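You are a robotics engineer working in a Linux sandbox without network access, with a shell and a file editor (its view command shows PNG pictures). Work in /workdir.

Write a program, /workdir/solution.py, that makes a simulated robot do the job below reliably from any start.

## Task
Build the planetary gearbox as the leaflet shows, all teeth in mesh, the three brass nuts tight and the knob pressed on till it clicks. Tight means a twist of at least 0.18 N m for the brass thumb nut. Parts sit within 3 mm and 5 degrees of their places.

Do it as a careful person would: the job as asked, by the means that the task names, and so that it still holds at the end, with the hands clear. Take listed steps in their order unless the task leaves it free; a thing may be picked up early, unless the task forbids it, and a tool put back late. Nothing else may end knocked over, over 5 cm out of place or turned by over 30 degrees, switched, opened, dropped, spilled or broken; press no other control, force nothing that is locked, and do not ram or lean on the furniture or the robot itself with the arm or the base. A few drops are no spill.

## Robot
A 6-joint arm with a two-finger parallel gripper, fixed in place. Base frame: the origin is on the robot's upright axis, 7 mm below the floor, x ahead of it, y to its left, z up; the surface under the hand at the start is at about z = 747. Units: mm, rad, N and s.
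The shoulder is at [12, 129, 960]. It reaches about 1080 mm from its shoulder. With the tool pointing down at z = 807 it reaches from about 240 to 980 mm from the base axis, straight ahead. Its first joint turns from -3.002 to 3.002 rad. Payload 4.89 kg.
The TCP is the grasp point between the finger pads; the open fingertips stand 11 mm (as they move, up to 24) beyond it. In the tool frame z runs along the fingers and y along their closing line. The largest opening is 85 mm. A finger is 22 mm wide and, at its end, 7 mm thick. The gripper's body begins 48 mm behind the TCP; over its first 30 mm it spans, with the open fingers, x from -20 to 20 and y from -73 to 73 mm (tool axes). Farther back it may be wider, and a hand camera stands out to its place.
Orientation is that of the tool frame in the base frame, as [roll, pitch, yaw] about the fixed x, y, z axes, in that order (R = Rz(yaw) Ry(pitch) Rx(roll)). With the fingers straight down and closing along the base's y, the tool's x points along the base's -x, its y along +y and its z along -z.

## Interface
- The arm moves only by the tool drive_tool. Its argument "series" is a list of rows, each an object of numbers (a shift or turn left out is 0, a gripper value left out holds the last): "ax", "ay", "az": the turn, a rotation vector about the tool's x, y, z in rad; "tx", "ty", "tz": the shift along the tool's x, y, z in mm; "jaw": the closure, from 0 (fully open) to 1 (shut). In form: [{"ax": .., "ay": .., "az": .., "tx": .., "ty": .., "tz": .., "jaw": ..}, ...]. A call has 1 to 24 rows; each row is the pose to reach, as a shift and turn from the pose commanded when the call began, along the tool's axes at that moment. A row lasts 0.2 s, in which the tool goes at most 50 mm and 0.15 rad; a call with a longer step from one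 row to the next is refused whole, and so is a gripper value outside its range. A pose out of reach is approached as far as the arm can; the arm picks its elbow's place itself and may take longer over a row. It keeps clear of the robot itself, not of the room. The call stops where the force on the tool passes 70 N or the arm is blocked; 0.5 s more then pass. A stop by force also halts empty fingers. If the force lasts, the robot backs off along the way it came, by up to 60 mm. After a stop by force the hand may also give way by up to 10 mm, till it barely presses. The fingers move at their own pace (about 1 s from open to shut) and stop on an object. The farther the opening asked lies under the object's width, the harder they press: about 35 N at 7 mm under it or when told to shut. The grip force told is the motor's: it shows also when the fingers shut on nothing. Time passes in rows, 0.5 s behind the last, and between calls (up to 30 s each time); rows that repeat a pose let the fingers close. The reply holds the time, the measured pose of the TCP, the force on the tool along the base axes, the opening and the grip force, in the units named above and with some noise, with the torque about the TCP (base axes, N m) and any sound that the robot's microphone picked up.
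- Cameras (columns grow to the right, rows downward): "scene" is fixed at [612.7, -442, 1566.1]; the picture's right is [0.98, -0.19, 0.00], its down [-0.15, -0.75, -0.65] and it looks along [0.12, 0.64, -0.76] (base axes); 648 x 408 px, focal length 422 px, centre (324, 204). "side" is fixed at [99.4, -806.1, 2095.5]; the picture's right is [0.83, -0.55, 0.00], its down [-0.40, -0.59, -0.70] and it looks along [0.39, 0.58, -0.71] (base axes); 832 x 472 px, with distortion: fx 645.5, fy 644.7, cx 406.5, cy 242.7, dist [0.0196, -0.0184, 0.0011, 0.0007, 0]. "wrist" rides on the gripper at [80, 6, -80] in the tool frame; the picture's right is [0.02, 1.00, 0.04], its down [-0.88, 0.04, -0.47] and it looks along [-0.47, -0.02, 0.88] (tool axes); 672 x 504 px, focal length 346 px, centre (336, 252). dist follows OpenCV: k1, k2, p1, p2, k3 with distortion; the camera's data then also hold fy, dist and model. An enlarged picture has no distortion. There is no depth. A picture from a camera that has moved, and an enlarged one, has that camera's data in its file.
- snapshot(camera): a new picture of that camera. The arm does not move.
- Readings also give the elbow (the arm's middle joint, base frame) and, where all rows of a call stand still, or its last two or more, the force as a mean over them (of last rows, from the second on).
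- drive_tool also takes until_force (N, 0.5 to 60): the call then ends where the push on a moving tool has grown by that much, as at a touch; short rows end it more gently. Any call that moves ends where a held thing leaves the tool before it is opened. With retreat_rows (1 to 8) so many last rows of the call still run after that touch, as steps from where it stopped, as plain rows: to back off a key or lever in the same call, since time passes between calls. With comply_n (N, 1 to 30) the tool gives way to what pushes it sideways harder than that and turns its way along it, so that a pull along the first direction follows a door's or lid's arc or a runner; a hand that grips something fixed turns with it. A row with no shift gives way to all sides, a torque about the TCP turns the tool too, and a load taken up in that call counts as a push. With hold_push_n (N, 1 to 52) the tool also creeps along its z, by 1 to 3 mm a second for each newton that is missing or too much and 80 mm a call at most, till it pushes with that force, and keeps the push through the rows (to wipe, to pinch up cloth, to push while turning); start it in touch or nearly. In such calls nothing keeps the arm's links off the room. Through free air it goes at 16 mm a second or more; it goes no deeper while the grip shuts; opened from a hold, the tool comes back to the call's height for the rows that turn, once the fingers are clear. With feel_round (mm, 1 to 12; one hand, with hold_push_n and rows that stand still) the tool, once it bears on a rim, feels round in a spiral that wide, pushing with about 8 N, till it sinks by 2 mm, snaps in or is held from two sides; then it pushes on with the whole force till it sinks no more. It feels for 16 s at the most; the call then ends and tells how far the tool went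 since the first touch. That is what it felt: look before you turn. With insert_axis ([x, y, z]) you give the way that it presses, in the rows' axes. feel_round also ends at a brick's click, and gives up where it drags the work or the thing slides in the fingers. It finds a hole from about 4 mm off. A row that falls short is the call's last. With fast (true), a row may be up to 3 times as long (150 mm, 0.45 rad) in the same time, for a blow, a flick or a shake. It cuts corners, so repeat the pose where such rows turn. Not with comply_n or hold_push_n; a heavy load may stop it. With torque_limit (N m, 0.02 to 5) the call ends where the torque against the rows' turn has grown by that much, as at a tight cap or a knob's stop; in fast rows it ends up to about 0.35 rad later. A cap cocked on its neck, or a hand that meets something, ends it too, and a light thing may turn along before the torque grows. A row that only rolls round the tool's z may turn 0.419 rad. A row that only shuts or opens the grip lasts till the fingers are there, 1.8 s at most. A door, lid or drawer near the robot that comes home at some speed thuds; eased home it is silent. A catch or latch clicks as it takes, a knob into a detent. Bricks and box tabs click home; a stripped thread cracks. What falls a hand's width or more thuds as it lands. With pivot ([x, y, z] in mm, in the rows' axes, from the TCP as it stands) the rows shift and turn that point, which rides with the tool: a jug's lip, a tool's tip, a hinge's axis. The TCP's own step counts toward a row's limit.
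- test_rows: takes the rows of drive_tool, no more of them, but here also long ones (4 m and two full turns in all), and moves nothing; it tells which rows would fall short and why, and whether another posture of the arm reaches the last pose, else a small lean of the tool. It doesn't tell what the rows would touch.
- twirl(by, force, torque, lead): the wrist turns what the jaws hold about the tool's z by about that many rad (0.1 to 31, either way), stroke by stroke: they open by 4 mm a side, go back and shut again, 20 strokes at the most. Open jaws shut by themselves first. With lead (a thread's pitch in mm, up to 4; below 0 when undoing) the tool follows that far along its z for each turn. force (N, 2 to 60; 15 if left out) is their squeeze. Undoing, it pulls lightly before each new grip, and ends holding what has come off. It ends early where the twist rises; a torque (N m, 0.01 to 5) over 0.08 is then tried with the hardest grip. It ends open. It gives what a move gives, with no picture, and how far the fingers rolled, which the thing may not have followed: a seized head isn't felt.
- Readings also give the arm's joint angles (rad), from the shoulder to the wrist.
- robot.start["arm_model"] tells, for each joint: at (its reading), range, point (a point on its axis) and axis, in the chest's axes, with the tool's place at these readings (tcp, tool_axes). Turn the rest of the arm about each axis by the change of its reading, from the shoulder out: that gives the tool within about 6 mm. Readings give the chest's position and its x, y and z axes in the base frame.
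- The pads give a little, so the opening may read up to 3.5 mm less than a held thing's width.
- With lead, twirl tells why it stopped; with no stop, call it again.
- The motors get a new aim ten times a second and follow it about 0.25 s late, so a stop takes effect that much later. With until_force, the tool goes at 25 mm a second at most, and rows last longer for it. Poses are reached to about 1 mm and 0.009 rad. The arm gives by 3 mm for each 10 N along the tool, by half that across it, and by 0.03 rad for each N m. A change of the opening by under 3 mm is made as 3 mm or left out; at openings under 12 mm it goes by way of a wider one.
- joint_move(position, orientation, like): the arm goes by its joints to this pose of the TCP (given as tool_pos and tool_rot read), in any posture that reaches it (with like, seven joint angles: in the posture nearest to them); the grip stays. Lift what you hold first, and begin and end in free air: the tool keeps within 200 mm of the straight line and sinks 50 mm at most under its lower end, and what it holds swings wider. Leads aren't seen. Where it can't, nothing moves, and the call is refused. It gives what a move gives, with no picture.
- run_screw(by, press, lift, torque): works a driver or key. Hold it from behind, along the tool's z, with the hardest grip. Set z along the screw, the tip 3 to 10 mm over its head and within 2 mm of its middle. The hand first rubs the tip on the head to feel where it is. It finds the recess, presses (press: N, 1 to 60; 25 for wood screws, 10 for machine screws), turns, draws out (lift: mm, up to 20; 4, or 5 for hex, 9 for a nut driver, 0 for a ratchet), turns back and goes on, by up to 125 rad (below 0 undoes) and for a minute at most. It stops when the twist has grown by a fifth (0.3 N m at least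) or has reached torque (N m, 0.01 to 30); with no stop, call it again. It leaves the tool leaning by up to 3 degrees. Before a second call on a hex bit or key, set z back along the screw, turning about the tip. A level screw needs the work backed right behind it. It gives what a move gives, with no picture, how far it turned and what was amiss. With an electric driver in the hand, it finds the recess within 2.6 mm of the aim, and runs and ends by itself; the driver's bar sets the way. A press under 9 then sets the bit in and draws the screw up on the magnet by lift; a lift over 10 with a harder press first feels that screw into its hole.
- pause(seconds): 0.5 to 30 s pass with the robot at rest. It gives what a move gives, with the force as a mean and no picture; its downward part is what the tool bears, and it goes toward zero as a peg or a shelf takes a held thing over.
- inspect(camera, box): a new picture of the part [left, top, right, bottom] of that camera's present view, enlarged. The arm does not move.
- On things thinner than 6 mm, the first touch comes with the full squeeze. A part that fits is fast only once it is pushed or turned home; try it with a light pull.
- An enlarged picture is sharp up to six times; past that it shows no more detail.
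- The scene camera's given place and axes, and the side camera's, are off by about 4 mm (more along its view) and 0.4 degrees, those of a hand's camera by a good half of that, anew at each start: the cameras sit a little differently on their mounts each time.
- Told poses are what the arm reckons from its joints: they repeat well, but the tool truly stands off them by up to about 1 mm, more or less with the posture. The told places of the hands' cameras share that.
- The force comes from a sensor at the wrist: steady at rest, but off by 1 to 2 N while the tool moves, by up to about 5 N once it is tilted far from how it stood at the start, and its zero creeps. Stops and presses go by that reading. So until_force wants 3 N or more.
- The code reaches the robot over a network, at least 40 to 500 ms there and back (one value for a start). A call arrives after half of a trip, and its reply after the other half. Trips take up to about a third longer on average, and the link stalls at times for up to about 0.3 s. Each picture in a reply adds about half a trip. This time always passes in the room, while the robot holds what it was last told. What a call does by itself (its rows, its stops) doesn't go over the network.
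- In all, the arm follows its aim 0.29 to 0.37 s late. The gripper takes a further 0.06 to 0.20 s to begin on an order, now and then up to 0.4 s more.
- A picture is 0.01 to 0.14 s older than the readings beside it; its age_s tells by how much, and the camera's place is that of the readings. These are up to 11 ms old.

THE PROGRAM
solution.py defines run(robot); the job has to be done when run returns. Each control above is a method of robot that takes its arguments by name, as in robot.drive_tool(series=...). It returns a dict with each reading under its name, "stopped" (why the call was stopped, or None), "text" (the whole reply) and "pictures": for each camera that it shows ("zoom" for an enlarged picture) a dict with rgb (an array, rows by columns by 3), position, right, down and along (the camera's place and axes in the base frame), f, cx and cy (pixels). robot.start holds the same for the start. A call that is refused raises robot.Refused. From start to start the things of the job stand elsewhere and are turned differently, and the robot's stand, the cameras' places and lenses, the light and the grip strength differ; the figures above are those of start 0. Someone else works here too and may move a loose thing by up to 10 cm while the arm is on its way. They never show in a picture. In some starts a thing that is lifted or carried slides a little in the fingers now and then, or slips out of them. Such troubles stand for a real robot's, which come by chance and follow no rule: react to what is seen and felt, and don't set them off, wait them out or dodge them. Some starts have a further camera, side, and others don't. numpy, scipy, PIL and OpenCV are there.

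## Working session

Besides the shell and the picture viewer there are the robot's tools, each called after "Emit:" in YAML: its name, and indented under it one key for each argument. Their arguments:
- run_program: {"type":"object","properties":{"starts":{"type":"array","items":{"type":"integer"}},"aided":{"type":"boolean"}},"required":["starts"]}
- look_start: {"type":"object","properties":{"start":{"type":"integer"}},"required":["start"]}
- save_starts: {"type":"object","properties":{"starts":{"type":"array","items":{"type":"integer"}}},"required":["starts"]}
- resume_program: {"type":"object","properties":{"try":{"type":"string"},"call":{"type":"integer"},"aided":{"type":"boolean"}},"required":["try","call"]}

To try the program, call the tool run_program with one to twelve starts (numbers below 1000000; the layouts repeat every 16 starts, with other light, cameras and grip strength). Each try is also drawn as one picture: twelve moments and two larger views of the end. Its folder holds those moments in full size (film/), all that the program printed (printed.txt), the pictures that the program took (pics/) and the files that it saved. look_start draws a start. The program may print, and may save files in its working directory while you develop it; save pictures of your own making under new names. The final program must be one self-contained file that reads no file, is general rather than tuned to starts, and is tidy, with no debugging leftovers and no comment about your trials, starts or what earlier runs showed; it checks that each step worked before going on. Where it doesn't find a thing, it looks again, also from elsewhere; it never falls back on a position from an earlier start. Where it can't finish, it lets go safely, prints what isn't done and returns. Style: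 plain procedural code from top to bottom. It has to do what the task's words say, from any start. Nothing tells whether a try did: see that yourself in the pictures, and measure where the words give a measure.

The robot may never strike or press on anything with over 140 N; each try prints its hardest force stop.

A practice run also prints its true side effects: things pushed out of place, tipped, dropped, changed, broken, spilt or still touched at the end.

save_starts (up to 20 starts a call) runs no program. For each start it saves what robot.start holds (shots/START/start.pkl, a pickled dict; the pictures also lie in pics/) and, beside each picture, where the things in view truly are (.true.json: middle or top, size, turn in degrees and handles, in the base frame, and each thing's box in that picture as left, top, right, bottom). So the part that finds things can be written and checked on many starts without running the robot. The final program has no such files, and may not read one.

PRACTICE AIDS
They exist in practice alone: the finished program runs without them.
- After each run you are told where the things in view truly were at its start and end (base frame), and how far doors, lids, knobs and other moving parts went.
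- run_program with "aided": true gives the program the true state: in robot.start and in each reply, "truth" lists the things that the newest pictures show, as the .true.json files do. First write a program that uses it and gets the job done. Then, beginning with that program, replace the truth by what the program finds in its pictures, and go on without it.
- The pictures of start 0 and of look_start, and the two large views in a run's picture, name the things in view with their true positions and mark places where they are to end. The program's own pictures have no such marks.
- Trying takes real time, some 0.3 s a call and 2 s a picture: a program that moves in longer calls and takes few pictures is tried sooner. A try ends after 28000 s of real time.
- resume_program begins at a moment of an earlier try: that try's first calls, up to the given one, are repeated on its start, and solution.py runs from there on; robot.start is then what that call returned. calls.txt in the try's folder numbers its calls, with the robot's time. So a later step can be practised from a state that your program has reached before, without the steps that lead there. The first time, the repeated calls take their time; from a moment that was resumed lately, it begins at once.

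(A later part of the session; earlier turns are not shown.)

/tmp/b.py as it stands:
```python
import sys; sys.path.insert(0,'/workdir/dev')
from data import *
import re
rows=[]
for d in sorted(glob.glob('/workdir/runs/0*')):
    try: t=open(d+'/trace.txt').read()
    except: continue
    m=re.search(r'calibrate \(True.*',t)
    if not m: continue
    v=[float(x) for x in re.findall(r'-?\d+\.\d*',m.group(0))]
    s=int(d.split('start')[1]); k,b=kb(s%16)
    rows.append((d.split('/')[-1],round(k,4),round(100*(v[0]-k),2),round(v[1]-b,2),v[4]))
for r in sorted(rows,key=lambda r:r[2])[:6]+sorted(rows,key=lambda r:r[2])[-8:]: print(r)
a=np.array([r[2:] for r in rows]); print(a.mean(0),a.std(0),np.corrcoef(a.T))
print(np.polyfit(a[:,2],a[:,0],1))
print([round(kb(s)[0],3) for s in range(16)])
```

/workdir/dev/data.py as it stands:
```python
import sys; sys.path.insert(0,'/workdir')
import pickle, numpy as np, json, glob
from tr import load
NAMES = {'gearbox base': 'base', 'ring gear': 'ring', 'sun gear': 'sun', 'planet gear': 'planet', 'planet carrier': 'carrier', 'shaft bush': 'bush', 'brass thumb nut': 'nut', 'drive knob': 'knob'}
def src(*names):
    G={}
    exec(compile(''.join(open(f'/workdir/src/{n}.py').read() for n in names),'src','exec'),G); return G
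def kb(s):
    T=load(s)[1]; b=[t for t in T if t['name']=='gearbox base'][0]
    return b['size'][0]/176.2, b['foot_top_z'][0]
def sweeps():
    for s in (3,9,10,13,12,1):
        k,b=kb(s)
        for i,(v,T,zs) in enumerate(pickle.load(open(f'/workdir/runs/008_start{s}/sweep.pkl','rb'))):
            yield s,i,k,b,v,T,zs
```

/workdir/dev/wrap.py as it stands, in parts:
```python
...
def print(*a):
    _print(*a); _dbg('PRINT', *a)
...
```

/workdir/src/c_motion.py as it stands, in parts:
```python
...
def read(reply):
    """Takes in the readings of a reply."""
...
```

Emit:
run_program:
  starts: [1117,1108,2013,2012,2009,2011,2001,2008,2006,2007,2000,2003]

```text
start 1117: the program ran to its end; ended at 1249 s after 416 calls; force stops 0; side effects: none; picture: runs/027_start1117/film.png
truly, at the start (base frame, mm): gearbox base middle [733.0, 172.0, 764.0], turned 152.0 degrees; ring gear middle [705.0, 562.0, 742.0], turned 53.0 degrees; sun gear middle [524.0, 232.0, 760.0], turned -170.0 degrees; planet gear middle [713.0, -234.0, 746.0], turned 140.0 degrees; planet gear middle [691.0, -29.0, 746.0], turned 81.0 degrees; planet gear middle [946.0, 573.0, 746.0], turned 59.0 degrees; planet carrier middle [794.0, -82.0, 739.0], turned -118.0 degrees; shaft bush middle [441.0, 310.0, 742.0], turned -122.0 degrees; brass thumb nut middle [738.0, 402.0, 743.0], turned -149.0 degrees; brass thumb nut middle [863.0, 12.0, 743.0], turned -13.0 degrees; brass thumb nut middle [818.0, 415.0, 743.0], turned -67.0 degrees; drive knob middle [578.0, -148.0, 748.0], turned 120.0 degrees
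truly, at the end (base frame, mm): gearbox base middle [732.0, 173.0, 764.0], turned 152.0 degrees; ring gear middle [732.0, 173.0, 760.0], turned 9.0 degrees; sun gear middle [732.0, 172.0, 777.0], turned -171.0 degrees; planet gear middle [771.0, 174.0, 763.0], turned 164.0 degrees; planet gear middle [714.0, 138.0, 763.0], turned 140.0 degrees; planet gear middle [711.0, 206.0, 763.0], turned -28.0 degrees; planet carrier middle [742.0, 173.0, 778.0], turned -88.0 degrees; shaft bush middle [732.0, 173.0, 784.0], turned -166.0 degrees; brass thumb nut middle [771.0, 174.0, 790.0], turned -89.0 degrees; brass thumb nut middle [713.0, 138.0, 790.0], turned 69.0 degrees; brass thumb nut middle [711.0, 206.0, 790.0], turned -31.0 degrees; drive knob middle [732.0, 172.0, 805.0], turned 129.0 degrees; leaflet middle [1025.0, 199.0, 862.0], turned -95.0 degrees
The gearbox is built: teeth in mesh, nuts tight, knob clicked on.

start 1108: the program ran to its end; ended at 1560 s after 510 calls; force stops 0; side effects: none; picture: runs/027_start1108/film.png
truly, at the start (base frame, mm): gearbox base middle [606.0, -26.0, 770.0], turned 165.0 degrees; ring gear middle [673.0, 227.0, 749.0], turned -87.0 degrees; sun gear middle [746.0, -384.0, 766.0], turned -7.0 degrees; planet gear middle [821.0, 119.0, 752.0], turned 90.0 degrees; planet gear middle [684.0, 358.0, 752.0], turned -95.0 degrees; planet gear middle [503.0, 256.0, 752.0], turned -136.0 degrees; planet carrier middle [720.0, -218.0, 746.0], turned -31.0 degrees; shaft bush middle [468.0, -334.0, 749.0], turned -82.0 degrees; brass thumb nut middle [605.0, 391.0, 749.0], turned 89.0 degrees; brass thumb nut middle [584.0, -139.0, 749.0], turned 73.0 degrees; brass thumb nut middle [780.0, -9.0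, 749.0], turned -105.0 degrees; drive knob middle [672.0, -367.0, 755.0], turned 46.0 degrees
truly, at the end (base frame, mm): gearbox base middle [602.0, -20.0, 770.0], turned 161.0 degrees; ring gear middle [603.0, -20.0, 766.0], turned -112.0 degrees; sun gear middle [603.0, -20.0, 783.0], turned 21.0 degrees; planet gear middle [590.0, -57.0, 769.0], turned 146.0 degrees; planet gear middle [577.0, 9.0, 769.0], turned 170.0 degrees; planet gear middle [640.0, -13.0, 769.0], turned -141.0 degrees; planet carrier middle [596.0, -13.0, 784.0], turned 41.0 degrees; shaft bush middle [602.0, -20.0, 789.0], turned -27.0 degrees; brass thumb nut middle [577.0, 9.0, 796.0], turned 14.0 degrees; brass thumb nut middle [590.0, -57.0, 796.0], turned 39.0 degrees; brass thumb nut middle [640.0, -13.0, 796.0], turned -81.0 degrees; drive knob middle [603.0, -20.0, 810.0], turned 81.0 degrees; leaflet middle [989.0, 40.0, 876.0], turned -84.0 degrees
The gearbox is built: teeth in mesh, nuts tight, knob clicked on.

start 2013: the program ran to its end; ended at 1123 s after 438 calls; force stops 0; side effects: none; picture: runs/027_start2013/film.png
truly, at the start (base frame, mm): gearbox base middle [733.0, 172.0, 764.0], turned 152.0 degrees; ring gear middle [705.0, 562.0, 742.0], turned 53.0 degrees; sun gear middle [524.0, 232.0, 760.0], turned -170.0 degrees; planet gear middle [713.0, -234.0, 746.0], turned 140.0 degrees; planet gear middle [691.0, -29.0, 746.0], turned 81.0 degrees; planet gear middle [946.0, 573.0, 746.0], turned 59.0 degrees; planet carrier middle [794.0, -82.0, 739.0], turned -118.0 degrees; shaft bush middle [441.0, 310.0, 742.0], turned -122.0 degrees; brass thumb nut middle [738.0, 402.0, 743.0], turned -149.0 degrees; brass thumb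 nut middle [863.0, 12.0, 743.0], turned -13.0 degrees; brass thumb nut middle [818.0, 415.0, 743.0], turned -67.0 degrees; drive knob middle [578.0, -148.0, 748.0], turned 120.0 degrees
truly, at the end (base frame, mm): gearbox base middle [732.0, 173.0, 764.0], turned 152.0 degrees; ring gear middle [733.0, 173.0, 760.0], turned 8.0 degrees; sun gear middle [733.0, 173.0, 777.0], turned 159.0 degrees; planet gear middle [772.0, 174.0, 763.0], turned 164.0 degrees; planet gear middle [714.0, 139.0, 763.0], turned 139.0 degrees; planet gear middle [712.0, 207.0, 763.0], turned -29.0 degrees; planet carrier middle [743.0, 173.0, 778.0], turned -88.0 degrees; shaft bush middle [733.0, 173.0, 784.0], turned -167.0 degrees; brass thumb nut middle [772.0, 174.0, 790.0], turned -89.0 degrees; brass thumb nut middle [714.0, 139.0, 790.0], turned 71.0 degrees; brass thumb nut middle [712.0, 207.0, 790.0], turned -38.0 degrees; drive knob middle [733.0, 173.0, 805.0], turned 159.0 degrees; leaflet middle [1025.0, 199.0, 862.0], turned -95.0 degrees
The gearbox is built: teeth in mesh, nuts tight, knob clicked on.

start 2012: the program ran to its end; ended at 1227 s after 458 calls; force stops 0; side effects: none; picture: runs/027_start2012/film.png
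truly, at the start (base frame, mm): gearbox base middle [848.0, 64.0, 771.0], turned -156.0 degrees; ring gear middle [791.0, 302.0, 748.0], turned -12.0 degrees; sun gear middle [718.0, -52.0, 766.0], turned -171.0 degrees; planet gear middle [700.0, 465.0, 751.0], turned 57.0 degrees; planet gear middle [1074.0, 256.0, 751.0], turned -78.0 degrees; planet gear middle [1039.0, 313.0, 751.0], turned -107.0 degrees; planet carrier middle [602.0, 142.0, 744.0], turned 131.0 degrees; shaft bush middle [834.0, -243.0, 748.0], turned 74.0 degrees; brass thumb nut middle [598.0, -169.0, 748.0], turned 70.0 degrees; brass thumb nut middle [766.0, -90.0, 748.0], turned -7.0 degrees; brass thumb nut middle [925.0, -45.0, 748.0], turned 119.0 degrees; drive knob middle [825.0, 511.0, 754.0], turned 28.0 degrees
truly, at the end (base frame, mm): gearbox base middle [848.0, 64.0, 771.0], turned -156.0 degrees; ring gear middle [848.0, 64.0, 766.0], turned -30.0 degrees; sun gear middle [848.0, 64.0, 784.0], turned -163.0 degrees; planet gear middle [807.0, 68.0, 770.0], turned 12.0 degrees; planet gear middle [865.0, 25.0, 770.0], turned -132.0 degrees; planet gear middle [873.0, 97.0, 770.0], turned -84.0 degrees; planet carrier middle [852.0, 55.0, 786.0], turned -156.0 degrees; shaft bush middle [848.0, 64.0, 791.0], turned 143.0 degrees; brass thumb nut middle [807.0, 68.0, 798.0], turned -96.0 degrees; brass thumb nut middle [865.0, 26.0, 798.0], turned 140.0 degrees; brass thumb nut middle [872.0, 98.0, 798.0], turned 76.0 degrees; drive knob middle [848.0, 64.0, 814.0], turned 19.0 degrees; leaflet middle [1095.0, -2.0, 865.0], turned -93.0 degrees
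The gearbox is built: teeth in mesh, nuts tight, knob clicked on.

start 2009: the program ran to its end; ended at 957 s after 352 calls; force stops 0; side effects: none; picture: runs/027_start2009/film.png
truly, at the start (base frame, mm): gearbox base middle [811.0, 17.0, 761.0], turned -85.0 degrees; ring gear middle [608.0, 188.0, 739.0], turned -46.0 degrees; sun gear middle [615.0, -67.0, 756.0], turned -91.0 degrees; planet gear middle [787.0, -143.0, 742.0], turned -15.0 degrees; planet gear middle [760.0, 373.0, 742.0], turned 98.0 degrees; planet gear middle [807.0, 171.0, 742.0], turned 166.0 degrees; planet carrier middle [776.0, -254.0, 736.0], turned -51.0 degrees; shaft bush middle [1015.0, 272.0, 739.0], turned 45.0 degrees; brass thumb nut middle [785.0, -315.0, 740.0], turned -169.0 degrees; brass thumb nut middle [837.0, 336.0, 740.0], turned 139.0 degrees; brass thumb nut middle [668.0, -238.0, 740.0], turned -7.0 degrees; drive knob middle [879.0, -121.0, 745.0], turned -51.0 degrees
truly, at the end (base frame, mm): gearbox base middle [810.0, 17.0, 761.0], turned -85.0 degrees; ring gear middle [810.0, 17.0, 756.0], turned -77.0 degrees; sun gear middle [811.0, 17.0, 773.0], turned -100.0 degrees; planet gear middle [789.0, 49.0, 760.0], turned -56.0 degrees; planet gear middle [794.0, -18.0, 760.0], turned 136.0 degrees; planet gear middle [849.0, 20.0, 760.0], turned 160.0 degrees; planet carrier middle [820.0, 18.0, 775.0], turned -85.0 degrees; shaft bush middle [811.0, 17.0, 780.0], turned 32.0 degrees; brass thumb nut middle [794.0, -18.0, 786.0], turned -122.0 degrees; brass thumb nut middle [788.0, 49.0, 786.0], turned 121.0 degrees; brass thumb nut middle [849.0, 20.0, 786.0], turned 10.0 degrees; drive knob middle [811.0, 17.0,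 801.0], turned -40.0 degrees; leaflet middle [1051.0, -28.0, 871.0], turned -95.0 degrees
The gearbox is built: teeth in mesh, nuts tight, knob clicked on.

start 2011: the program ran to its end; ended at 1094 s after 363 calls; force stops 0; side effects: none; picture: runs/027_start2011/film.png
truly, at the start (base frame, mm): gearbox base middle [676.0, 265.0, 761.0], turned 102.0 degrees; ring gear middle [584.0, 483.0, 738.0], turned -85.0 degrees; sun gear middle [622.0, -111.0, 756.0], turned -46.0 degrees; planet gear middle [753.0, 507.0, 742.0], turned -124.0 degrees; planet gear middle [620.0, 665.0, 742.0], turned 23.0 degrees; planet gear middle [467.0, 192.0, 742.0], turned -156.0 degrees; planet carrier middle [510.0, 12.0, 734.0], turned 175.0 degrees; shaft bush middle [525.0, 103.0, 738.0], turned 138.0 degrees; brass thumb nut middle [707.0, 132.0, 739.0], turned 76.0 degrees; brass thumb nut middle [502.0, -79.0, 739.0], turned 86.0 degrees; brass thumb nut middle [504.0, 627.0, 739.0], turned -108.0 degrees; drive knob middle [484.0, 728.0, 744.0], turned -80.0 degrees; extruder cover middle [612.0, -268.0, 737.0], turned -68.0 degrees; red thumb nut middle [712.0, -185.0, 739.0], turned -55.0 degrees
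truly, at the end (base frame, mm): gearbox base middle [676.0, 264.0, 761.0], turned 102.0 degrees; ring gear middle [676.0, 265.0, 757.0], turned -104.0 degrees; sun gear middle [676.0, 264.0, 775.0], turned -4.0 degrees; planet gear middle [704.0, 233.0, 760.0], turned 156.0 degrees; planet gear middle [689.0, 305.0, 760.0], turned 60.0 degrees; planet gear middle [635.0, 256.0, 760.0], turned -156.0 degrees; planet carrier middle [683.0, 256.0, 777.0], turned -138.0 degrees; shaft bush middle [676.0, 264.0, 782.0], turned -166.0 degrees; brass thumb nut middle [635.0, 256.0, 789.0], turned -66.0 degrees; brass thumb nut middle [704.0, 233.0, 789.0], turned -63.0 degrees; brass thumb nut middle [689.0, 304.0, 789.0], turned 69.0 degrees; drive knob middle [676.0, 264.0, 805.0], turned -123.0 degrees; leaflet middle [940.0, 231.0, 873.0], turned -85.0 degrees
The gearbox is built: teeth in mesh, nuts tight, knob clicked on.

start 2001: the program ran to its end; ended at 1120 s after 407 calls; force stops 0; side effects: none; picture: runs/027_start2001/film.png
truly, at the start (base frame, mm): gearbox base middle [812.0, 226.0, 777.0], turned 11.0 degrees; ring gear middle [742.0, 509.0, 753.0], turned -164.0 degrees; sun gear middle [951.0, 53.0, 772.0], turned -87.0 degrees; planet gear middle [635.0, 400.0, 757.0], turned -46.0 degrees; planet gear middle [928.0, 552.0, 757.0], turned -45.0 degrees; planet gear middle [645.0, -48.0, 757.0], turned 180.0 degrees; planet carrier middle [960.0, -116.0, 749.0], turned 17.0 degrees; shaft bush middle [823.0, 649.0, 753.0], turned -8.0 degrees; brass thumb nut middle [862.0, 13.0, 753.0], turned 26.0 degrees; brass thumb nut middle [827.0, -84.0, 753.0], turned 166.0 degrees; brass thumb nut middle [634.0, 529.0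, 753.0], turned -141.0 degrees; drive knob middle [578.0, 298.0, 759.0], turned 68.0 degrees; extruder cover middle [767.0, -265.0, 751.0], turned -69.0 degrees; extruder body middle [779.0, -381.0, 753.0], turned -54.0 degrees
truly, at the end (base frame, mm): gearbox base middle [812.0, 226.0, 777.0], turned 11.0 degrees; ring gear middle [812.0, 226.0, 772.0], turned -160.0 degrees; sun gear middle [811.0, 226.0, 791.0], turned -68.0 degrees; planet gear middle [804.0, 268.0, 776.0], turned 20.0 degrees; planet gear middle [852.0, 212.0, 776.0], turned -100.0 degrees; planet gear middle [779.0, 198.0, 776.0], turned -124.0 degrees; planet carrier middle [822.0, 223.0, 792.0], turned -109.0 degrees; shaft bush middle [812.0, 226.0, 798.0], turned -74.0 degrees; brass thumb nut middle [803.0, 269.0, 805.0], turned -95.0 degrees; brass thumb nut middle [779.0, 198.0, 805.0], turned 50.0 degrees; brass thumb nut middle [852.0, 212.0, 805.0], turned 45.0 degrees; drive knob middle [811.0, 226.0, 822.0], turned 53.0 degrees; leaflet middle [1108.0, 173.0, 870.0], turned -88.0 degrees
The gearbox is built: teeth in mesh, nuts tight, knob clicked on.

start 2008: the program ran to its end; ended at 1215 s after 407 calls; force stops 0; side effects: none; picture: runs/027_start2008/film.png
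truly, at the start (base frame, mm): gearbox base middle [700.0, 155.0, 776.0], turned -1.0 degrees; ring gear middle [678.0, 347.0, 754.0], turned -24.0 degrees; sun gear middle [806.0, 26.0, 771.0], turned -11.0 degrees; planet gear middle [417.0, -26.0, 758.0], turned 80.0 degrees; planet gear middle [837.0, 451.0, 758.0], turned 70.0 degrees; planet gear middle [831.0, -276.0, 758.0], turned 97.0 degrees; planet carrier middle [603.0, 0.0, 751.0], turned -157.0 degrees; shaft bush middle [414.0, 337.0, 754.0], turned 61.0 degrees; brass thumb nut middle [567.0, -278.0, 755.0], turned -140.0 degrees; brass thumb nut middle [732.0, -10.0, 755.0], turned 169.0 degrees; brass thumb nut middle [534.0, 123.0, 755.0], turned -93.0 degrees; drive knob middle [969.0, 360.0, 760.0], turned 117.0 degrees; extruder cover middle [637.0, -367.0, 754.0], turned -83.0 degrees; red thumb nut middle [703.0, -442.0, 755.0], turned -145.0 degrees; hot end fan middle [677.0, -512.0, 752.0], turned -125.0 degrees; extruder body middle [597.0, -560.0, 755.0], turned -129.0 degrees
truly, at the end (base frame, mm): gearbox base middle [700.0, 155.0, 776.0], turned -1.0 degrees; ring gear middle [700.0, 155.0, 772.0], turned -26.0 degrees; sun gear middle [700.0, 155.0, 789.0], turned -17.0 degrees; planet gear middle [665.0, 136.0, 775.0], turned 126.0 degrees; planet gear middle [700.0, 194.0, 775.0], turned 126.0 degrees; planet gear middle [734.0, 135.0, 775.0], turned 78.0 degrees; planet carrier middle [691.0, 150.0, 790.0], turned 119.0 degrees; shaft bush middle [700.0, 155.0, 795.0], turned -15.0 degrees; brass thumb nut middle [734.0, 135.0, 802.0], turned 149.0 degrees; brass thumb nut middle [700.0, 194.0, 802.0], turned 124.0 degrees; brass thumb nut middle [666.0, 136.0, 802.0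], turned 164.0 degrees; drive knob middle [700.0, 155.0, 817.0], turned 163.0 degrees; leaflet middle [982.0, 43.0, 879.0], turned -84.0 degrees
The gearbox is built: teeth in mesh, nuts tight, knob clicked on.

start 2006: the program ran to its end; ended at 1042 s after 333 calls; force stops 0; side effects: none; picture: runs/027_start2006/film.png
truly, at the start (base frame, mm): gearbox base middle [748.0, 210.0, 763.0], turned -74.0 degrees; ring gear middle [608.0, 493.0, 739.0], turned 177.0 degrees; sun gear middle [708.0, 48.0, 758.0], turned -136.0 degrees; planet gear middle [540.0, 642.0, 743.0], turned 95.0 degrees; planet gear middle [830.0, 26.0, 743.0], turned -66.0 degrees; planet gear middle [552.0, 264.0, 743.0], turned -13.0 degrees; planet carrier middle [872.0, -131.0, 735.0], turned 91.0 degrees; shaft bush middle [856.0, 363.0, 739.0], turned -15.0 degrees; brass thumb nut middle [809.0, 483.0, 740.0], turned -153.0 degrees; brass thumb nut middle [774.0, 424.0, 740.0], turned 43.0 degrees; brass thumb nut middle [574.0, 30.0, 740.0], turned 175.0 degrees; drive knob middle [641.0, -84.0, 745.0], turned -23.0 degrees
truly, at the end (base frame, mm): gearbox base middle [748.0, 210.0, 763.0], turned -74.0 degrees; ring gear middle [748.0, 210.0, 758.0], turned 136.0 degrees; sun gear middle [748.0, 210.0, 777.0], turned -105.0 degrees; planet gear middle [738.0, 169.0, 762.0], turned 113.0 degrees; planet gear middle [789.0, 222.0, 762.0], turned -56.0 degrees; planet gear middle [717.0, 239.0, 762.0], turned -79.0 degrees; planet carrier middle [746.0, 200.0, 778.0], turned 166.0 degrees; shaft bush middle [748.0, 210.0, 784.0], turned -29.0 degrees; brass thumb nut middle [737.0, 169.0, 791.0], turned -131.0 degrees; brass thumb nut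 middle [789.0, 222.0, 791.0], turned 51.0 degrees; brass thumb nut middle [717.0, 239.0, 791.0], turned -162.0 degrees; drive knob middle [748.0, 210.0, 807.0], turned 16.0 degrees; leaflet middle [1057.0, 235.0, 865.0], turned -99.0 degrees
The gearbox is built: teeth in mesh, nuts tight, knob clicked on.

start 2007: the program ran to its end; ended at 1079 s after 367 calls; force stops 0; side effects: none; picture: runs/027_start2007/film.png
truly, at the start (base frame, mm): gearbox base middle [733.0, 73.0, 766.0], turned -100.0 degrees; ring gear middle [597.0, 301.0, 744.0], turned -147.0 degrees; sun gear middle [610.0, -66.0, 762.0], turned 120.0 degrees; planet gear middle [887.0, 365.0, 748.0], turned 66.0 degrees; planet gear middle [746.0, 374.0, 748.0], turned 130.0 degrees; planet gear middle [627.0, -166.0, 748.0], turned 14.0 degrees; planet carrier middle [903.0, -255.0, 741.0], turned -39.0 degrees; shaft bush middle [704.0, -154.0, 744.0], turned 2.0 degrees; brass thumb nut middle [701.0, -231.0, 745.0], turned -98.0 degrees; brass thumb nut middle [826.0, 331.0, 745.0], turned -107.0 degrees; brass thumb nut middle [805.0, 282.0, 745.0], turned -162.0 degrees; drive knob middle [735.0, -91.0, 750.0], turned 1.0 degrees
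truly, at the end (base frame, mm): gearbox base middle [733.0, 74.0, 766.0], turned -99.0 degrees; ring gear middle [733.0, 74.0, 762.0], turned 167.0 degrees; sun gear middle [733.0, 73.0, 779.0], turned 122.0 degrees; planet gear middle [708.0, 43.0, 765.0], turned 102.0 degrees; planet gear middle [719.0, 111.0, 765.0], turned 30.0 degrees; planet gear middle [772.0, 67.0, 765.0], turned 6.0 degrees; planet carrier middle [730.0, 83.0, 780.0], turned 20.0 degrees; shaft bush middle [733.0, 74.0, 786.0], turned 8.0 degrees; brass thumb nut middle [708.0, 43.0, 792.0], turned -173.0 degrees; brass thumb nut middle [719.0, 110.0, 792.0], turned 98.0 degrees; brass thumb nut middle [772.0, 67.0, 792.0], turned 84.0 degrees; drive knob middle [733.0, 73.0, 807.0], turned 1.0 degrees; leaflet middle [1046.0, 92.0, 865.0], turned -85.0 degrees
The gearbox is built: teeth in mesh, nuts tight, knob clicked on.

start 2000: the program ran to its end; ended at 1248 s after 392 calls; force stops 0; side effects: none; picture: runs/027_start2000/film.png
truly, at the start (base frame, mm): gearbox base middle [782.0, 184.0, 775.0], turned -166.0 degrees; ring gear middle [716.0, 368.0, 754.0], turned -80.0 degrees; sun gear middle [867.0, -109.0, 771.0], turned 48.0 degrees; planet gear middle [900.0, 481.0, 757.0], turned 95.0 degrees; planet gear middle [601.0, 541.0, 757.0], turned 101.0 degrees; planet gear middle [778.0, 509.0, 757.0], turned 169.0 degrees; planet carrier middle [900.0, 30.0, 751.0], turned 165.0 degrees; shaft bush middle [718.0, -134.0, 754.0], turned 102.0 degrees; brass thumb nut middle [775.0, 581.0, 754.0], turned 39.0 degrees; brass thumb nut middle [663.0, 91.0, 754.0], turned -145.0 degrees; brass thumb nut middle [867.0, -185.0, 754.0], turned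 35.0 degrees; drive knob middle [707.0, 0.0, 760.0], turned 141.0 degrees
truly, at the end (base frame, mm): gearbox base middle [782.0, 184.0, 775.0], turned -166.0 degrees; ring gear middle [782.0, 184.0, 771.0], turned -93.0 degrees; sun gear middle [782.0, 184.0, 788.0], turned 74.0 degrees; planet gear middle [791.0, 147.0, 774.0], turned -4.0 degrees; planet gear middle [745.0, 195.0, 774.0], turned 45.0 degrees; planet gear middle [808.0, 211.0, 774.0], turned -171.0 degrees; planet carrier middle [784.0, 175.0, 789.0], turned -165.0 degrees; shaft bush middle [782.0, 184.0, 794.0], turned 162.0 degrees; brass thumb nut middle [745.0, 194.0, 800.0], turned 142.0 degrees; brass thumb nut middle [791.0, 147.0, 800.0], turned 10.0 degrees; brass thumb nut middle [809.0, 211.0, 800.0], turned -144.0 degrees; drive knob middle [782.0, 184.0, 815.0], turned 134.0 degrees; leaflet middle [1104.0, 212.0, 872.0], turned -77.0 degrees
The gearbox is built: teeth in mesh, nuts tight, knob clicked on.

start 2003: the program ran to its end; ended at 1167 s after 403 calls; force stops 0; side effects: none; picture: runs/027_start2003/film.png
truly, at the start (base frame, mm): gearbox base middle [631.0, 152.0, 767.0], turned -178.0 degrees; ring gear middle [675.0, 367.0, 747.0], turned -81.0 degrees; sun gear middle [792.0, 246.0, 763.0], turned 36.0 degrees; planet gear middle [472.0, -152.0, 750.0], turned 71.0 degrees; planet gear middle [680.0, 519.0, 750.0], turned 110.0 degrees; planet gear middle [775.0, 508.0, 750.0], turned -61.0 degrees; planet carrier middle [743.0, -30.0, 744.0], turned -146.0 degrees; shaft bush middle [658.0, -33.0, 747.0], turned -64.0 degrees; brass thumb nut middle [748.0, -238.0, 747.0], turned -95.0 degrees; brass thumb nut middle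 [854.0, 465.0, 747.0], turned 41.0 degrees; brass thumb nut middle [850.0, 162.0, 747.0], turned 132.0 degrees; drive knob middle [480.0, 40.0, 752.0], turned -131.0 degrees
truly, at the end (base frame, mm): gearbox base middle [631.0, 152.0, 767.0], turned -178.0 degrees; ring gear middle [631.0, 152.0, 763.0], turned -98.0 degrees; sun gear middle [631.0, 152.0, 780.0], turned 35.0 degrees; planet gear middle [632.0, 115.0, 767.0], turned 173.0 degrees; planet gear middle [663.0, 172.0, 767.0], turned 101.0 degrees; planet gear middle [598.0, 170.0, 767.0], turned -139.0 degrees; planet carrier middle [639.0, 157.0, 781.0], turned -58.0 degrees; shaft bush middle [631.0, 152.0, 786.0], turned -30.0 degrees; brass thumb nut middle [598.0, 170.0, 792.0], turned -4.0 degrees; brass thumb nut middle [663.0, 172.0, 792.0], turned 91.0 degrees; brass thumb nut middle [632.0, 114.0, 792.0], turned -129.0 degrees; drive knob middle [631.0, 152.0, 807.0], turned -84.0 degrees; leaflet middle [1023.0, 50.0, 880.0], turned -89.0 degrees
The gearbox is built: teeth in mesh, nuts tight, knob clicked on.
```

```bash
cd /workdir && cp -r src old/v6; python3 dev/summ.py 027 | sed 's/wiggle([^)]*))/wig/g'; python3 /tmp/b.py | tail -1; cat > /tmp/b2.py <<'E'
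exec(open('/tmp/b.py').read().split('for r in sorted')[0])
print([r[2:4] for r in rows if r[0][:3]=='027'])
E
python3 /tmp/b2.py
```

```text
027_start1108 calTrue,0.952; <ri su pl pl>; #136 DROP@travel<insert<_g; #136 insert F; #151 search[]); #170 wig; <pl>; #196 wig; <ca>; #208 exam nu n3:0.290; <nu>; #249 DROP@travel<insert<_g; #249 insert F; #268 exam nu; #268 search[]); #272 tilted[-0.35, 0.24]FLIP; #283 put_down; #293 exam nu; #293 tilted[-52.71, 22.46]FLIP; #304 put_down; #329 tighten<_g<mount stopped: the grip shut on nothing n3:0.169 n6:0.169 n12:0.31; <nu>; #386 check_base F; #386 insert F; #390 put_down; #393 check_base F; #421 exam nu; #423 pick None; #423 check_hold F; #431 search[]) n3:0.25; <nu bu>; #504 heard: snap; p30; <kn>; cpu 201 start 16706 wall 2367
    min {'check_base': (0.26, 'base', '[374]')}
027_start1117 calTrue,0.973; <ri su pl pl>; #158 put_down; <pl ca> n3:0.14 n6:0.19 n12:0.35; <nu> n3:0.08 n6:0.17 n12:0.3; <nu> n3:0.120 n6:0.26; <nu bu>; #410 heard: snap; p30; <kn>; cpu 76 start 16759 wall 1898
    min {'check_base': (0.74, 'base', '[157]')}
027_start2000 calTrue,0.941; <ri su>; #100 put_down; <pl pl pl ca> n3:0.03 n6:0.26; <nu> n3:0.05 n6:0.24; <nu>; #296 put_down n3:0.11 n6:0.26; <nu bu>; p30; #386 heard: snap; p45; <kn>; cpu 86 start 16740 wall 1921
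    min {'check_base': (0.74, 'base', '[224]')}
027_start2001 calTrue,1.062; <ri su pl pl>; #150 put_down; <pl ca> n3:0.17 n6:0.36; <nu> n3:0.180 n6:0.35; <nu> n3:0.210 n6:0.29; <nu>; #354 put_down; <bu>; p30; #401 heard: snap; p45; <kn>; cpu 79 start 16767 wall 1800
    min {'check_base': (0.77, 'base', '[171]')}
027_start2003 calTrue,0.928; #51 pick None; #51 check_hold F; #59 search[]); <ri su>; #124 wig; <pl pl pl ca> n3:0.02 n6:0.18 n12:0.24; <nu> n3:0.0 n6:0.26; <nu>; #323 tighten<_g<mount stopped: the grip shut on nothing n3:0.07 n6:0.25; <nu bu>; #392 wig; #397 heard: snap; p30; <kn>; cpu 73 start 16768 wall 1897
    min {'check_base': (0.74, 'base', '[203]')}
027_start2006 calTrue,1.046; <ri su pl pl>; #141 wig; <pl ca> n3:0.240; <nu> n3:0.19 n6:0.420; <nu>; #264 wig n3:0.25; <nu bu>; #322 wig; #327 heard: snap; p30; <kn>; cpu 67 start 16710 wall 1753
    min {'check_base': (0.77, 'base', '[158]')}
027_start2007 calTrue,0.970; <ri su pl pl pl ca> n3:0.060 n6:0.099 n12:0.25; <nu> n3:0.09 n6:0.15 n12:0.24; <nu> n3:0.09 n6:0.11 n12:0.24; <nu bu>; p30; #361 heard: snap; p45; <kn>; cpu 70 start 16735 wall 1977
    min {'check_base': (0.76, 'base', '[175]')}
027_start2008 calTrue,0.965; <ri su pl pl pl ca> n3:0.13 n6:0.31; <nu> n3:0.13 n6:0.31; <nu>; #306 wig n3:0.120 n6:0.240; <nu>; #358 wig; <bu>; #376 put_down; p30; #401 heard: snap; p45; <kn>; cpu 79 start 16739 wall 1949
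    min {'check_base': (0.76, 'base', '[180]')}
027_start2009 calTrue,0.961; #47 pick None; #47 check_hold F; #58 exam riF; #61 search[]); <ri su pl pl pl ca> n3:0.240; <nu> n3:0.240; <nu> n3:0.29; <nu>; #301 put_down; <bu>; #346 heard: snap; p30; <kn>; cpu 82 start 16765 wall 1537
    min {'check_base': (0.78, 'base', '[187]')}
027_start2011 calTrue,1.037; <ri su pl pl pl ca> n3:0.0 n6:0.19 n12:0.26; <nu> n3:0.0 n6:0.12 n12:0.32; <nu> n3:0.0 n6:0.28; <nu bu>; p30; #357 heard: snap; p45; <kn>; cpu 72 start 16740 wall 1782
    min {'check_base': (0.85, 'base', '[154]')}
027_start2012 calTrue,1.025; <ri su>; #100 put_down; #127 wig; <pl>; #146 put_down; <pl pl ca>; #218 DROP@travel<insert<_g; #218 insert F; #237 exam nu; #237 search[]); #241 tilted[0.21, -0.05]FLIP; #252 put_down n3:0.0 n6:0.26; <nu>; #305 exam nu; #305 tilted[-57.29, 0.49]FLIP; #316 put_down n3:0.15 n6:0.26; <nu> n3:0.0 n6:0.28; <nu bu>; #452 heard: snap; p30; <kn>; cpu 128 start 16710 wall 1827
    min {'check_base': (0.76, 'base', '[218]')}
027_start2013 calTrue,0.972; #65 DROP@travel<insert<_g; #65 insert F; #69 search[]); <ri>; #95 pick None; #95 check_hold F; #104 search[]); <su pl pl>; #188 put_down; <pl ca> n3:0.0 n6:0.150 n12:0.33; <nu> n3:-0.05 n6:0.120 n12:0.41; <nu> n3:-0.07 n6:0.27; <nu bu>; #432 heard: snap; p30; <kn>; cpu 89 start 16710 wall 1839
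    min {'check_base': (0.77, 'base', '[195]')}
[0.942, 1.067, 0.948, 0.931, 0.953, 1.027, 1.05, 0.97, 0.965, 0.959, 1.039, 1.039, 1.027, 0.97, 1.005, 0.931]
[(-0.13, 1.17), (0.31, -0.04), (-0.11, 0.14), (-0.47, -1.21), (-0.23, -0.05), (-0.36, 0.5), (0.03, -0.21), (0.1, -0.68), (0.24, 0.23), (-0.1, 0.11), (-0.16, 0.54), (0.15, -0.63)]
```

```bash
cd /workdir && awk '/^#/{n=substr($1,2)+0} n>=322&&n<=365' runs/027_start1108/trace.txt | sed -f dev/short.sed | sed 's/<_g//g; s/mean force[^|]*|//; s/ drive / /' | grep -v "^  fit" | cut -c1-230; echo; awk '/^#/{n=substr($1,2)+0} n>=318&&n<=328' runs/027_start2003/trace.txt | sed -f dev/short.sed | sed 's/<_g//g; s/mean force[^|]*|//' | cut -c1-260
```

```text
#322 t842.7 settle<insert [641.6,-13.4,833.9] y-3.096 F[0.6,1.2,-0.8] M[-0.15,0.1,-0.02] op23.6 g51.8  
#323 t844.5 go<press [641.8,-13.6,826.2] y-3.095 F[0.8,1.0,-0.3] M[-0.12,0.11,0.02] op23.6 g52.4 {'until_force': 6} stopped in row 6 TOUCH
> #323 t844.5 press (6,array([ 0.  ,-0.09, 6.72]),False)
> #323 t844.5 insert ((('nut',1),),True)
#324 t846.0 set_fingers<tighten [641.8,-13.6,826.2] y-3.095 F[0.6,1.4,-0.3] M[-0.18,0.1,-0.01] op29.1 g0.1  
#325 t847.4 go<tighten [641.8,-13.6,826.2] y-3.095 F[0.5,0.9,-0.4] M[-0.11,0.07,0.0] op29.1 g0.0 {'until_force': 10} 
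#326 t848.9 settle<tighten [641.8,-13.8,826.3] y-3.095 F[0.0,1.1,-0.1] M[-0.14,0.03,0.0] op29.1 g0.0  
#327 t916.6 twirl tighten<mount [642.0,-13.7,825.9] y0.225 F[0.6,0.4,-0.2] M[-0.01,0.09,-0.02] op35.3 g0.1 {'by': 31,'force': 15,'torque': 0.08,'lead': 1.0}  | fingers rolled: 18.675 | strokes: 7
#328 t980.2 twirl tighten<mount [642.4,-13.2,824.9] y0.225 F[0.5,0.5,0.0] M[-0.05,0.09,-0.01] op35.3 g0.1 {'by': 31,'force': 15,'torque': 0.08,'lead': 1.0}  | fingers rolled: 15.708 | strokes: 6
#329 t1042.2 twirl tighten<mount [643.1,-12.1,827.0] y2.768 F[1.1,1.1,-0.2] M[-0.08,0.16,-0.02] op0.0 g41.4 {'by': 31,'force': 15,'torque': 0.08,'lead': 1.0}  | fingers rolled: 9.774 | strokes: 5 | stopped: the grip shut on nothin
#330 t1044.1 go<nip [641.3,-13.5,827.2] y-3.096 F[-5.0,2.2,18.1] M[-0.1,0.21,-0.11] op0.0 g41.2  
#331 t1046.3 set_fingers<nip [641.3,-13.6,827.4] y-3.096 F[0.3,0.6,0.7] M[-0.1,0.1,-0.02] op20.8 g0.3  
#332 t1047.8 nip<<genexpr> [641.3,-13.4,827.3] y-3.096 F[-3.1,0.2,10.3] M[-0.22,0.17,-0.06] op21.1 g1.0 {'hold_push_n': 9} 
#333 t1049.1 nip<<genexpr> [641.8,-13.7,827.5] y3.138 F[-0.8,0.5,6.5] M[-0.16,0.04,-0.01] op20.8 g0.4 {'hold_push_n': 9} 
#334 t1050.4 nip<<genexpr> [642.2,-14.0,827.4] y3.091 F[-0.7,1.5,8.7] M[-0.24,0.18,0.0] op20.8 g0.0 {'hold_push_n': 9} 
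#335 t1051.7 nip<<genexpr> [642.7,-14.1,827.4] y3.044 F[1.1,0.4,9.7] M[-0.3,0.12,0.06] op21.1 g1.6 {'hold_push_n': 9} 
#336 t1053.1 nip<<genexpr> [643.4,-14.6,827.5] y2.99 F[3.2,0.6,9.7] M[-0.41,0.04,-0.01] op21.1 g0.9 {'hold_push_n': 9} 
#337 t1054.4 nip<<genexpr> [643.8,-14.9,827.4] y2.946 F[3.1,-1.1,10.0] M[-0.25,0.09,0.1] op21.1 g1.0 {'hold_push_n': 9} 
#338 t1055.7 nip<<genexpr> [643.4,-15.1,827.5] y2.892 F[1.7,-0.2,9.7] M[-0.39,-0.01,0.08] op21.1 g1.3 {'hold_push_n': 9} 
#339 t1057.0 nip<<genexpr> [643.9,-15.4,827.6] y2.843 F[1.6,-3.3,10.0] M[-0.36,-0.05,0.09] op21.1 g2.4 {'hold_push_n': 9} 
#340 t1058.4 nip<<genexpr> [643.5,-15.0,827.7] y2.796 F[1.9,-2.7,10.0] M[-0.36,0.1,0.1] op21.1 g2.2 {'hold_push_n': 9} 
#341 t1059.7 nip<<genexpr> [643.6,-14.9,827.7] y2.744 F[2.3,-3.1,7.8] M[-0.26,0.06,0.09] op21.1 g1.9 {'hold_push_n': 9} 
#342 t1061.0 nip<<genexpr> [643.7,-15.2,827.7] y2.69 F[3.0,-2.2,8.7] M[-0.23,0.15,0.08] op21.1 g1.5 {'hold_push_n': 9} 
#343 t1062.3 nip<<genexpr> [643.0,-14.8,827.4] y2.644 F[2.0,-3.0,7.5] M[-0.2,0.08,0.09] op21.1 g1.1 {'hold_push_n': 9} 
#344 t1063.6 nip<<genexpr> [642.9,-15.0,827.5] y2.597 F[2.2,-3.1,8.0] M[-0.25,0.11,0.08] op21.1 g2.0 {'hold_push_n': 9} 
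#345 t1064.9 nip<<genexpr> [643.0,-15.0,827.4] y2.545 F[3.0,-2.6,6.9] M[-0.29,0.23,0.06] op21.1 g1.0 {'hold_push_n': 9} 
#346 t1066.8 set_fingers<nip [642.8,-14.8,827.5] y2.546 F[1.1,1.4,-1.0] M[-0.16,0.18,-0.03] op32.9 g0.1  
> #346 t1066.8 nip ((3,),0.16999999999999998)
#347 t1069.1 go<nip [639.4,-14.4,826.0] y-3.098 F[-4.7,-2.5,17.9] M[-0.55,0.22,-0.08] op34.1 g3.8  
#348 t1070.8 set_fingers<nip [641.7,-13.8,827.6] y-3.098 F[-0.2,-1.1,20.3] M[-0.34,0.13,-0.02] op18.0 g1.3  
#349 t1072.3 nip<<genexpr> [641.7,-13.8,827.7] y-3.098 F[1.8,-3.8,8.4] M[-0.22,0.02,0.01] op18.3 g2.2 {'hold_push_n': 9} 
#350 t1073.6 nip<<genexpr> [641.9,-13.8,827.7] y3.136 F[2.0,-3.1,9.5] M[-0.27,0.15,0.01] op18.3 g2.1 {'hold_push_n': 9} 
#351 t1075.0 nip<<genexpr> [642.0,-13.9,827.7] y3.085 F[0.9,-3.2,10.3] M[-0.3,-0.02,0.0] op18.3 g2.1 {'hold_push_n': 9} 
#352 t1076.3 nip<<genexpr> [642.2,-13.9,827.7] y3.035 F[1.2,-3.2,9.9] M[-0.3,0.04,0.0] op18.3 g2.0 {'hold_push_n': 9} 
#353 t1077.6 nip<<genexpr> [641.7,-13.4,827.7] y2.986 F[2.6,-0.6,11.1] M[-0.23,-0.07,0.02] op18.0 g0.5 {'hold_push_n': 9} 
#354 t1078.9 nip<<genexpr> [641.8,-13.5,827.7] y2.937 F[4.1,-1.2,8.0] M[-0.14,0.04,0.01] op18.0 g0.4 {'hold_push_n': 9} 
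#355 t1080.2 nip<<genexpr> [642.0,-13.6,827.8] y2.889 F[3.7,-0.4,7.6] M[-0.25,0.09,0.02] op18.0 g0.5 {'hold_push_n': 9} 
#356 t1081.5 nip<<genexpr> [642.2,-13.6,827.7] y2.836 F[3.3,-1.1,8.0] M[-0.18,0.0,0.02] op18.0 g0.1 {'hold_push_n': 9} 
#357 t1082.8 nip<<genexpr> [642.2,-13.8,827.7] y2.786 F[3.7,-1.4,8.0] M[-0.16,0.01,0.0] op18.0 g0.4 {'hold_push_n': 9} 
#358 t1084.2 nip<<genexpr> [641.9,-13.6,827.7] y2.739 F[3.8,-0.7,7.6] M[-0.21,0.05,0.03] op18.0 g0.3 {'hold_push_n': 9} 
#359 t1085.5 nip<<genexpr> [642.2,-13.6,827.6] y2.69 F[3.6,-0.2,9.7] M[-0.29,0.16,0.05] op18.0 g0.4 {'hold_push_n': 9} 
#360 t1086.8 nip<<genexpr> [642.3,-13.6,827.6] y2.637 F[3.1,-0.5,9.4] M[-0.26,0.07,0.09] op18.0 g0.7 {'hold_push_n': 9} 
#361 t1088.2 nip<<genexpr> [641.9,-13.5,827.6] y2.59 F[2.0,-2.3,10.0] M[-0.29,0.11,0.09] op18.0 g1.7 {'hold_push_n': 9} 
#362 t1089.5 nip<<genexpr> [642.1,-13.8,827.6] y2.536 F[2.4,-3.6,10.5] M[-0.25,0.12,0.09] op18.0 g1.2 {'hold_push_n': 9} 
#363 t1091.7 set_fingers<nip [642.0,-13.7,827.6] y2.536 F[0.8,0.3,-0.6] M[0.0,0.12,-0.01] op32.9 g0.1  
> #363 t1091.7 nip ((6,),0.16999999999999998)
#364 t1094.0 go<nip [639.4,-12.5,818.8] y-3.103 F[1.1,1.0,0.0] M[-0.1,0.17,-0.01] op32.9 g0.1  
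#365 t1095.9 set_fingers<nip [639.4,-12.5,819.5] y-3.092 F[0.3,3.5,1.1] M[-0.97,0.0,0.06] op23.6 g52.1  

#318 t855.3 drive go<press [598.4,169.6,821.0] y-3.101 F[0.0,0.7,0.8] M[-0.11,0.03,-0.02] op23.1 g97.3 {'until_force': 6} stopped in row 5 TOUCH
> #318 t855.3 press (6,array([0.14,0.11,6.24]),False)
> #318 t855.3 insert ((('nut',2),),True)
#319 t856.7 drive set_fingers<tighten [598.3,169.7,821.1] y-3.101 F[-0.5,0.9,0.0] M[-0.12,-0.08,0.01] op29.2 g0.4  
#320 t857.9 drive go<tighten [598.1,169.6,822.0] y-3.101 F[-0.2,0.5,-0.1] M[-0.05,-0.03,0.0] op29.2 g0.0 {'until_force': 10} 
#321 t927.3 twirl tighten<mount [597.9,169.7,821.6] y0.569 F[0.3,1.3,-0.5] M[-0.18,0.04,-0.01] op34.0 g0.1 {'by': 31,'force': 15,'torque': 0.08,'lead': 1.0}  | fingers rolled: 18.326 | strokes: 7
#322 t994.5 twirl tighten<mount [598.0,169.6,821.2] y0.576 F[0.0,1.4,-0.4] M[-0.23,-0.03,-0.01] op33.2 g0.5 {'by': 31,'force': 15,'torque': 0.08,'lead': 1.0}  | fingers rolled: 15.708 | strokes: 6
#323 t1049.0 twirl tighten<mount [598.9,170.0,823.9] y2.458 F[0.1,0.8,-0.3] M[-0.12,-0.01,-0.01] op0.0 g77.1 {'by': 31,'force': 15,'torque': 0.08,'lead': 1.0}  | fingers rolled: 8.43 | strokes: 4 | stopped: the grip shut on nothing
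#324 t1051.4 drive go<nip [598.9,170.6,823.8] y-3.098 F[-3.3,2.4,20.8] M[-0.16,0.2,-0.05] op0.0 g86.9  
#325 t1053.6 drive set_fingers<nip [598.9,170.5,823.9] y-3.1 F[0.3,0.3,-0.3] M[-0.11,0.05,-0.01] op20.8 g0.2  
#326 t1054.9 drive nip<<genexpr> [599.1,170.3,823.3] y-3.1 F[-2.2,0.2,11.0] M[-0.28,0.12,-0.04] op21.2 g0.5 {'hold_push_n': 9} 
#327 t1056.1 drive nip<<genexpr> [599.5,170.1,823.4] y3.131 F[-0.4,0.1,8.8] M[-0.29,-0.03,-0.02] op21.2 g0.9 {'hold_push_n': 9} 
#328 t1057.3 drive nip<<genexpr> [599.9,170.1,823.3] y3.079 F[0.7,0.1,8.7] M[-0.37,-0.01,0.02] op21.2 g1.4 {'hold_push_n': 9} 
```

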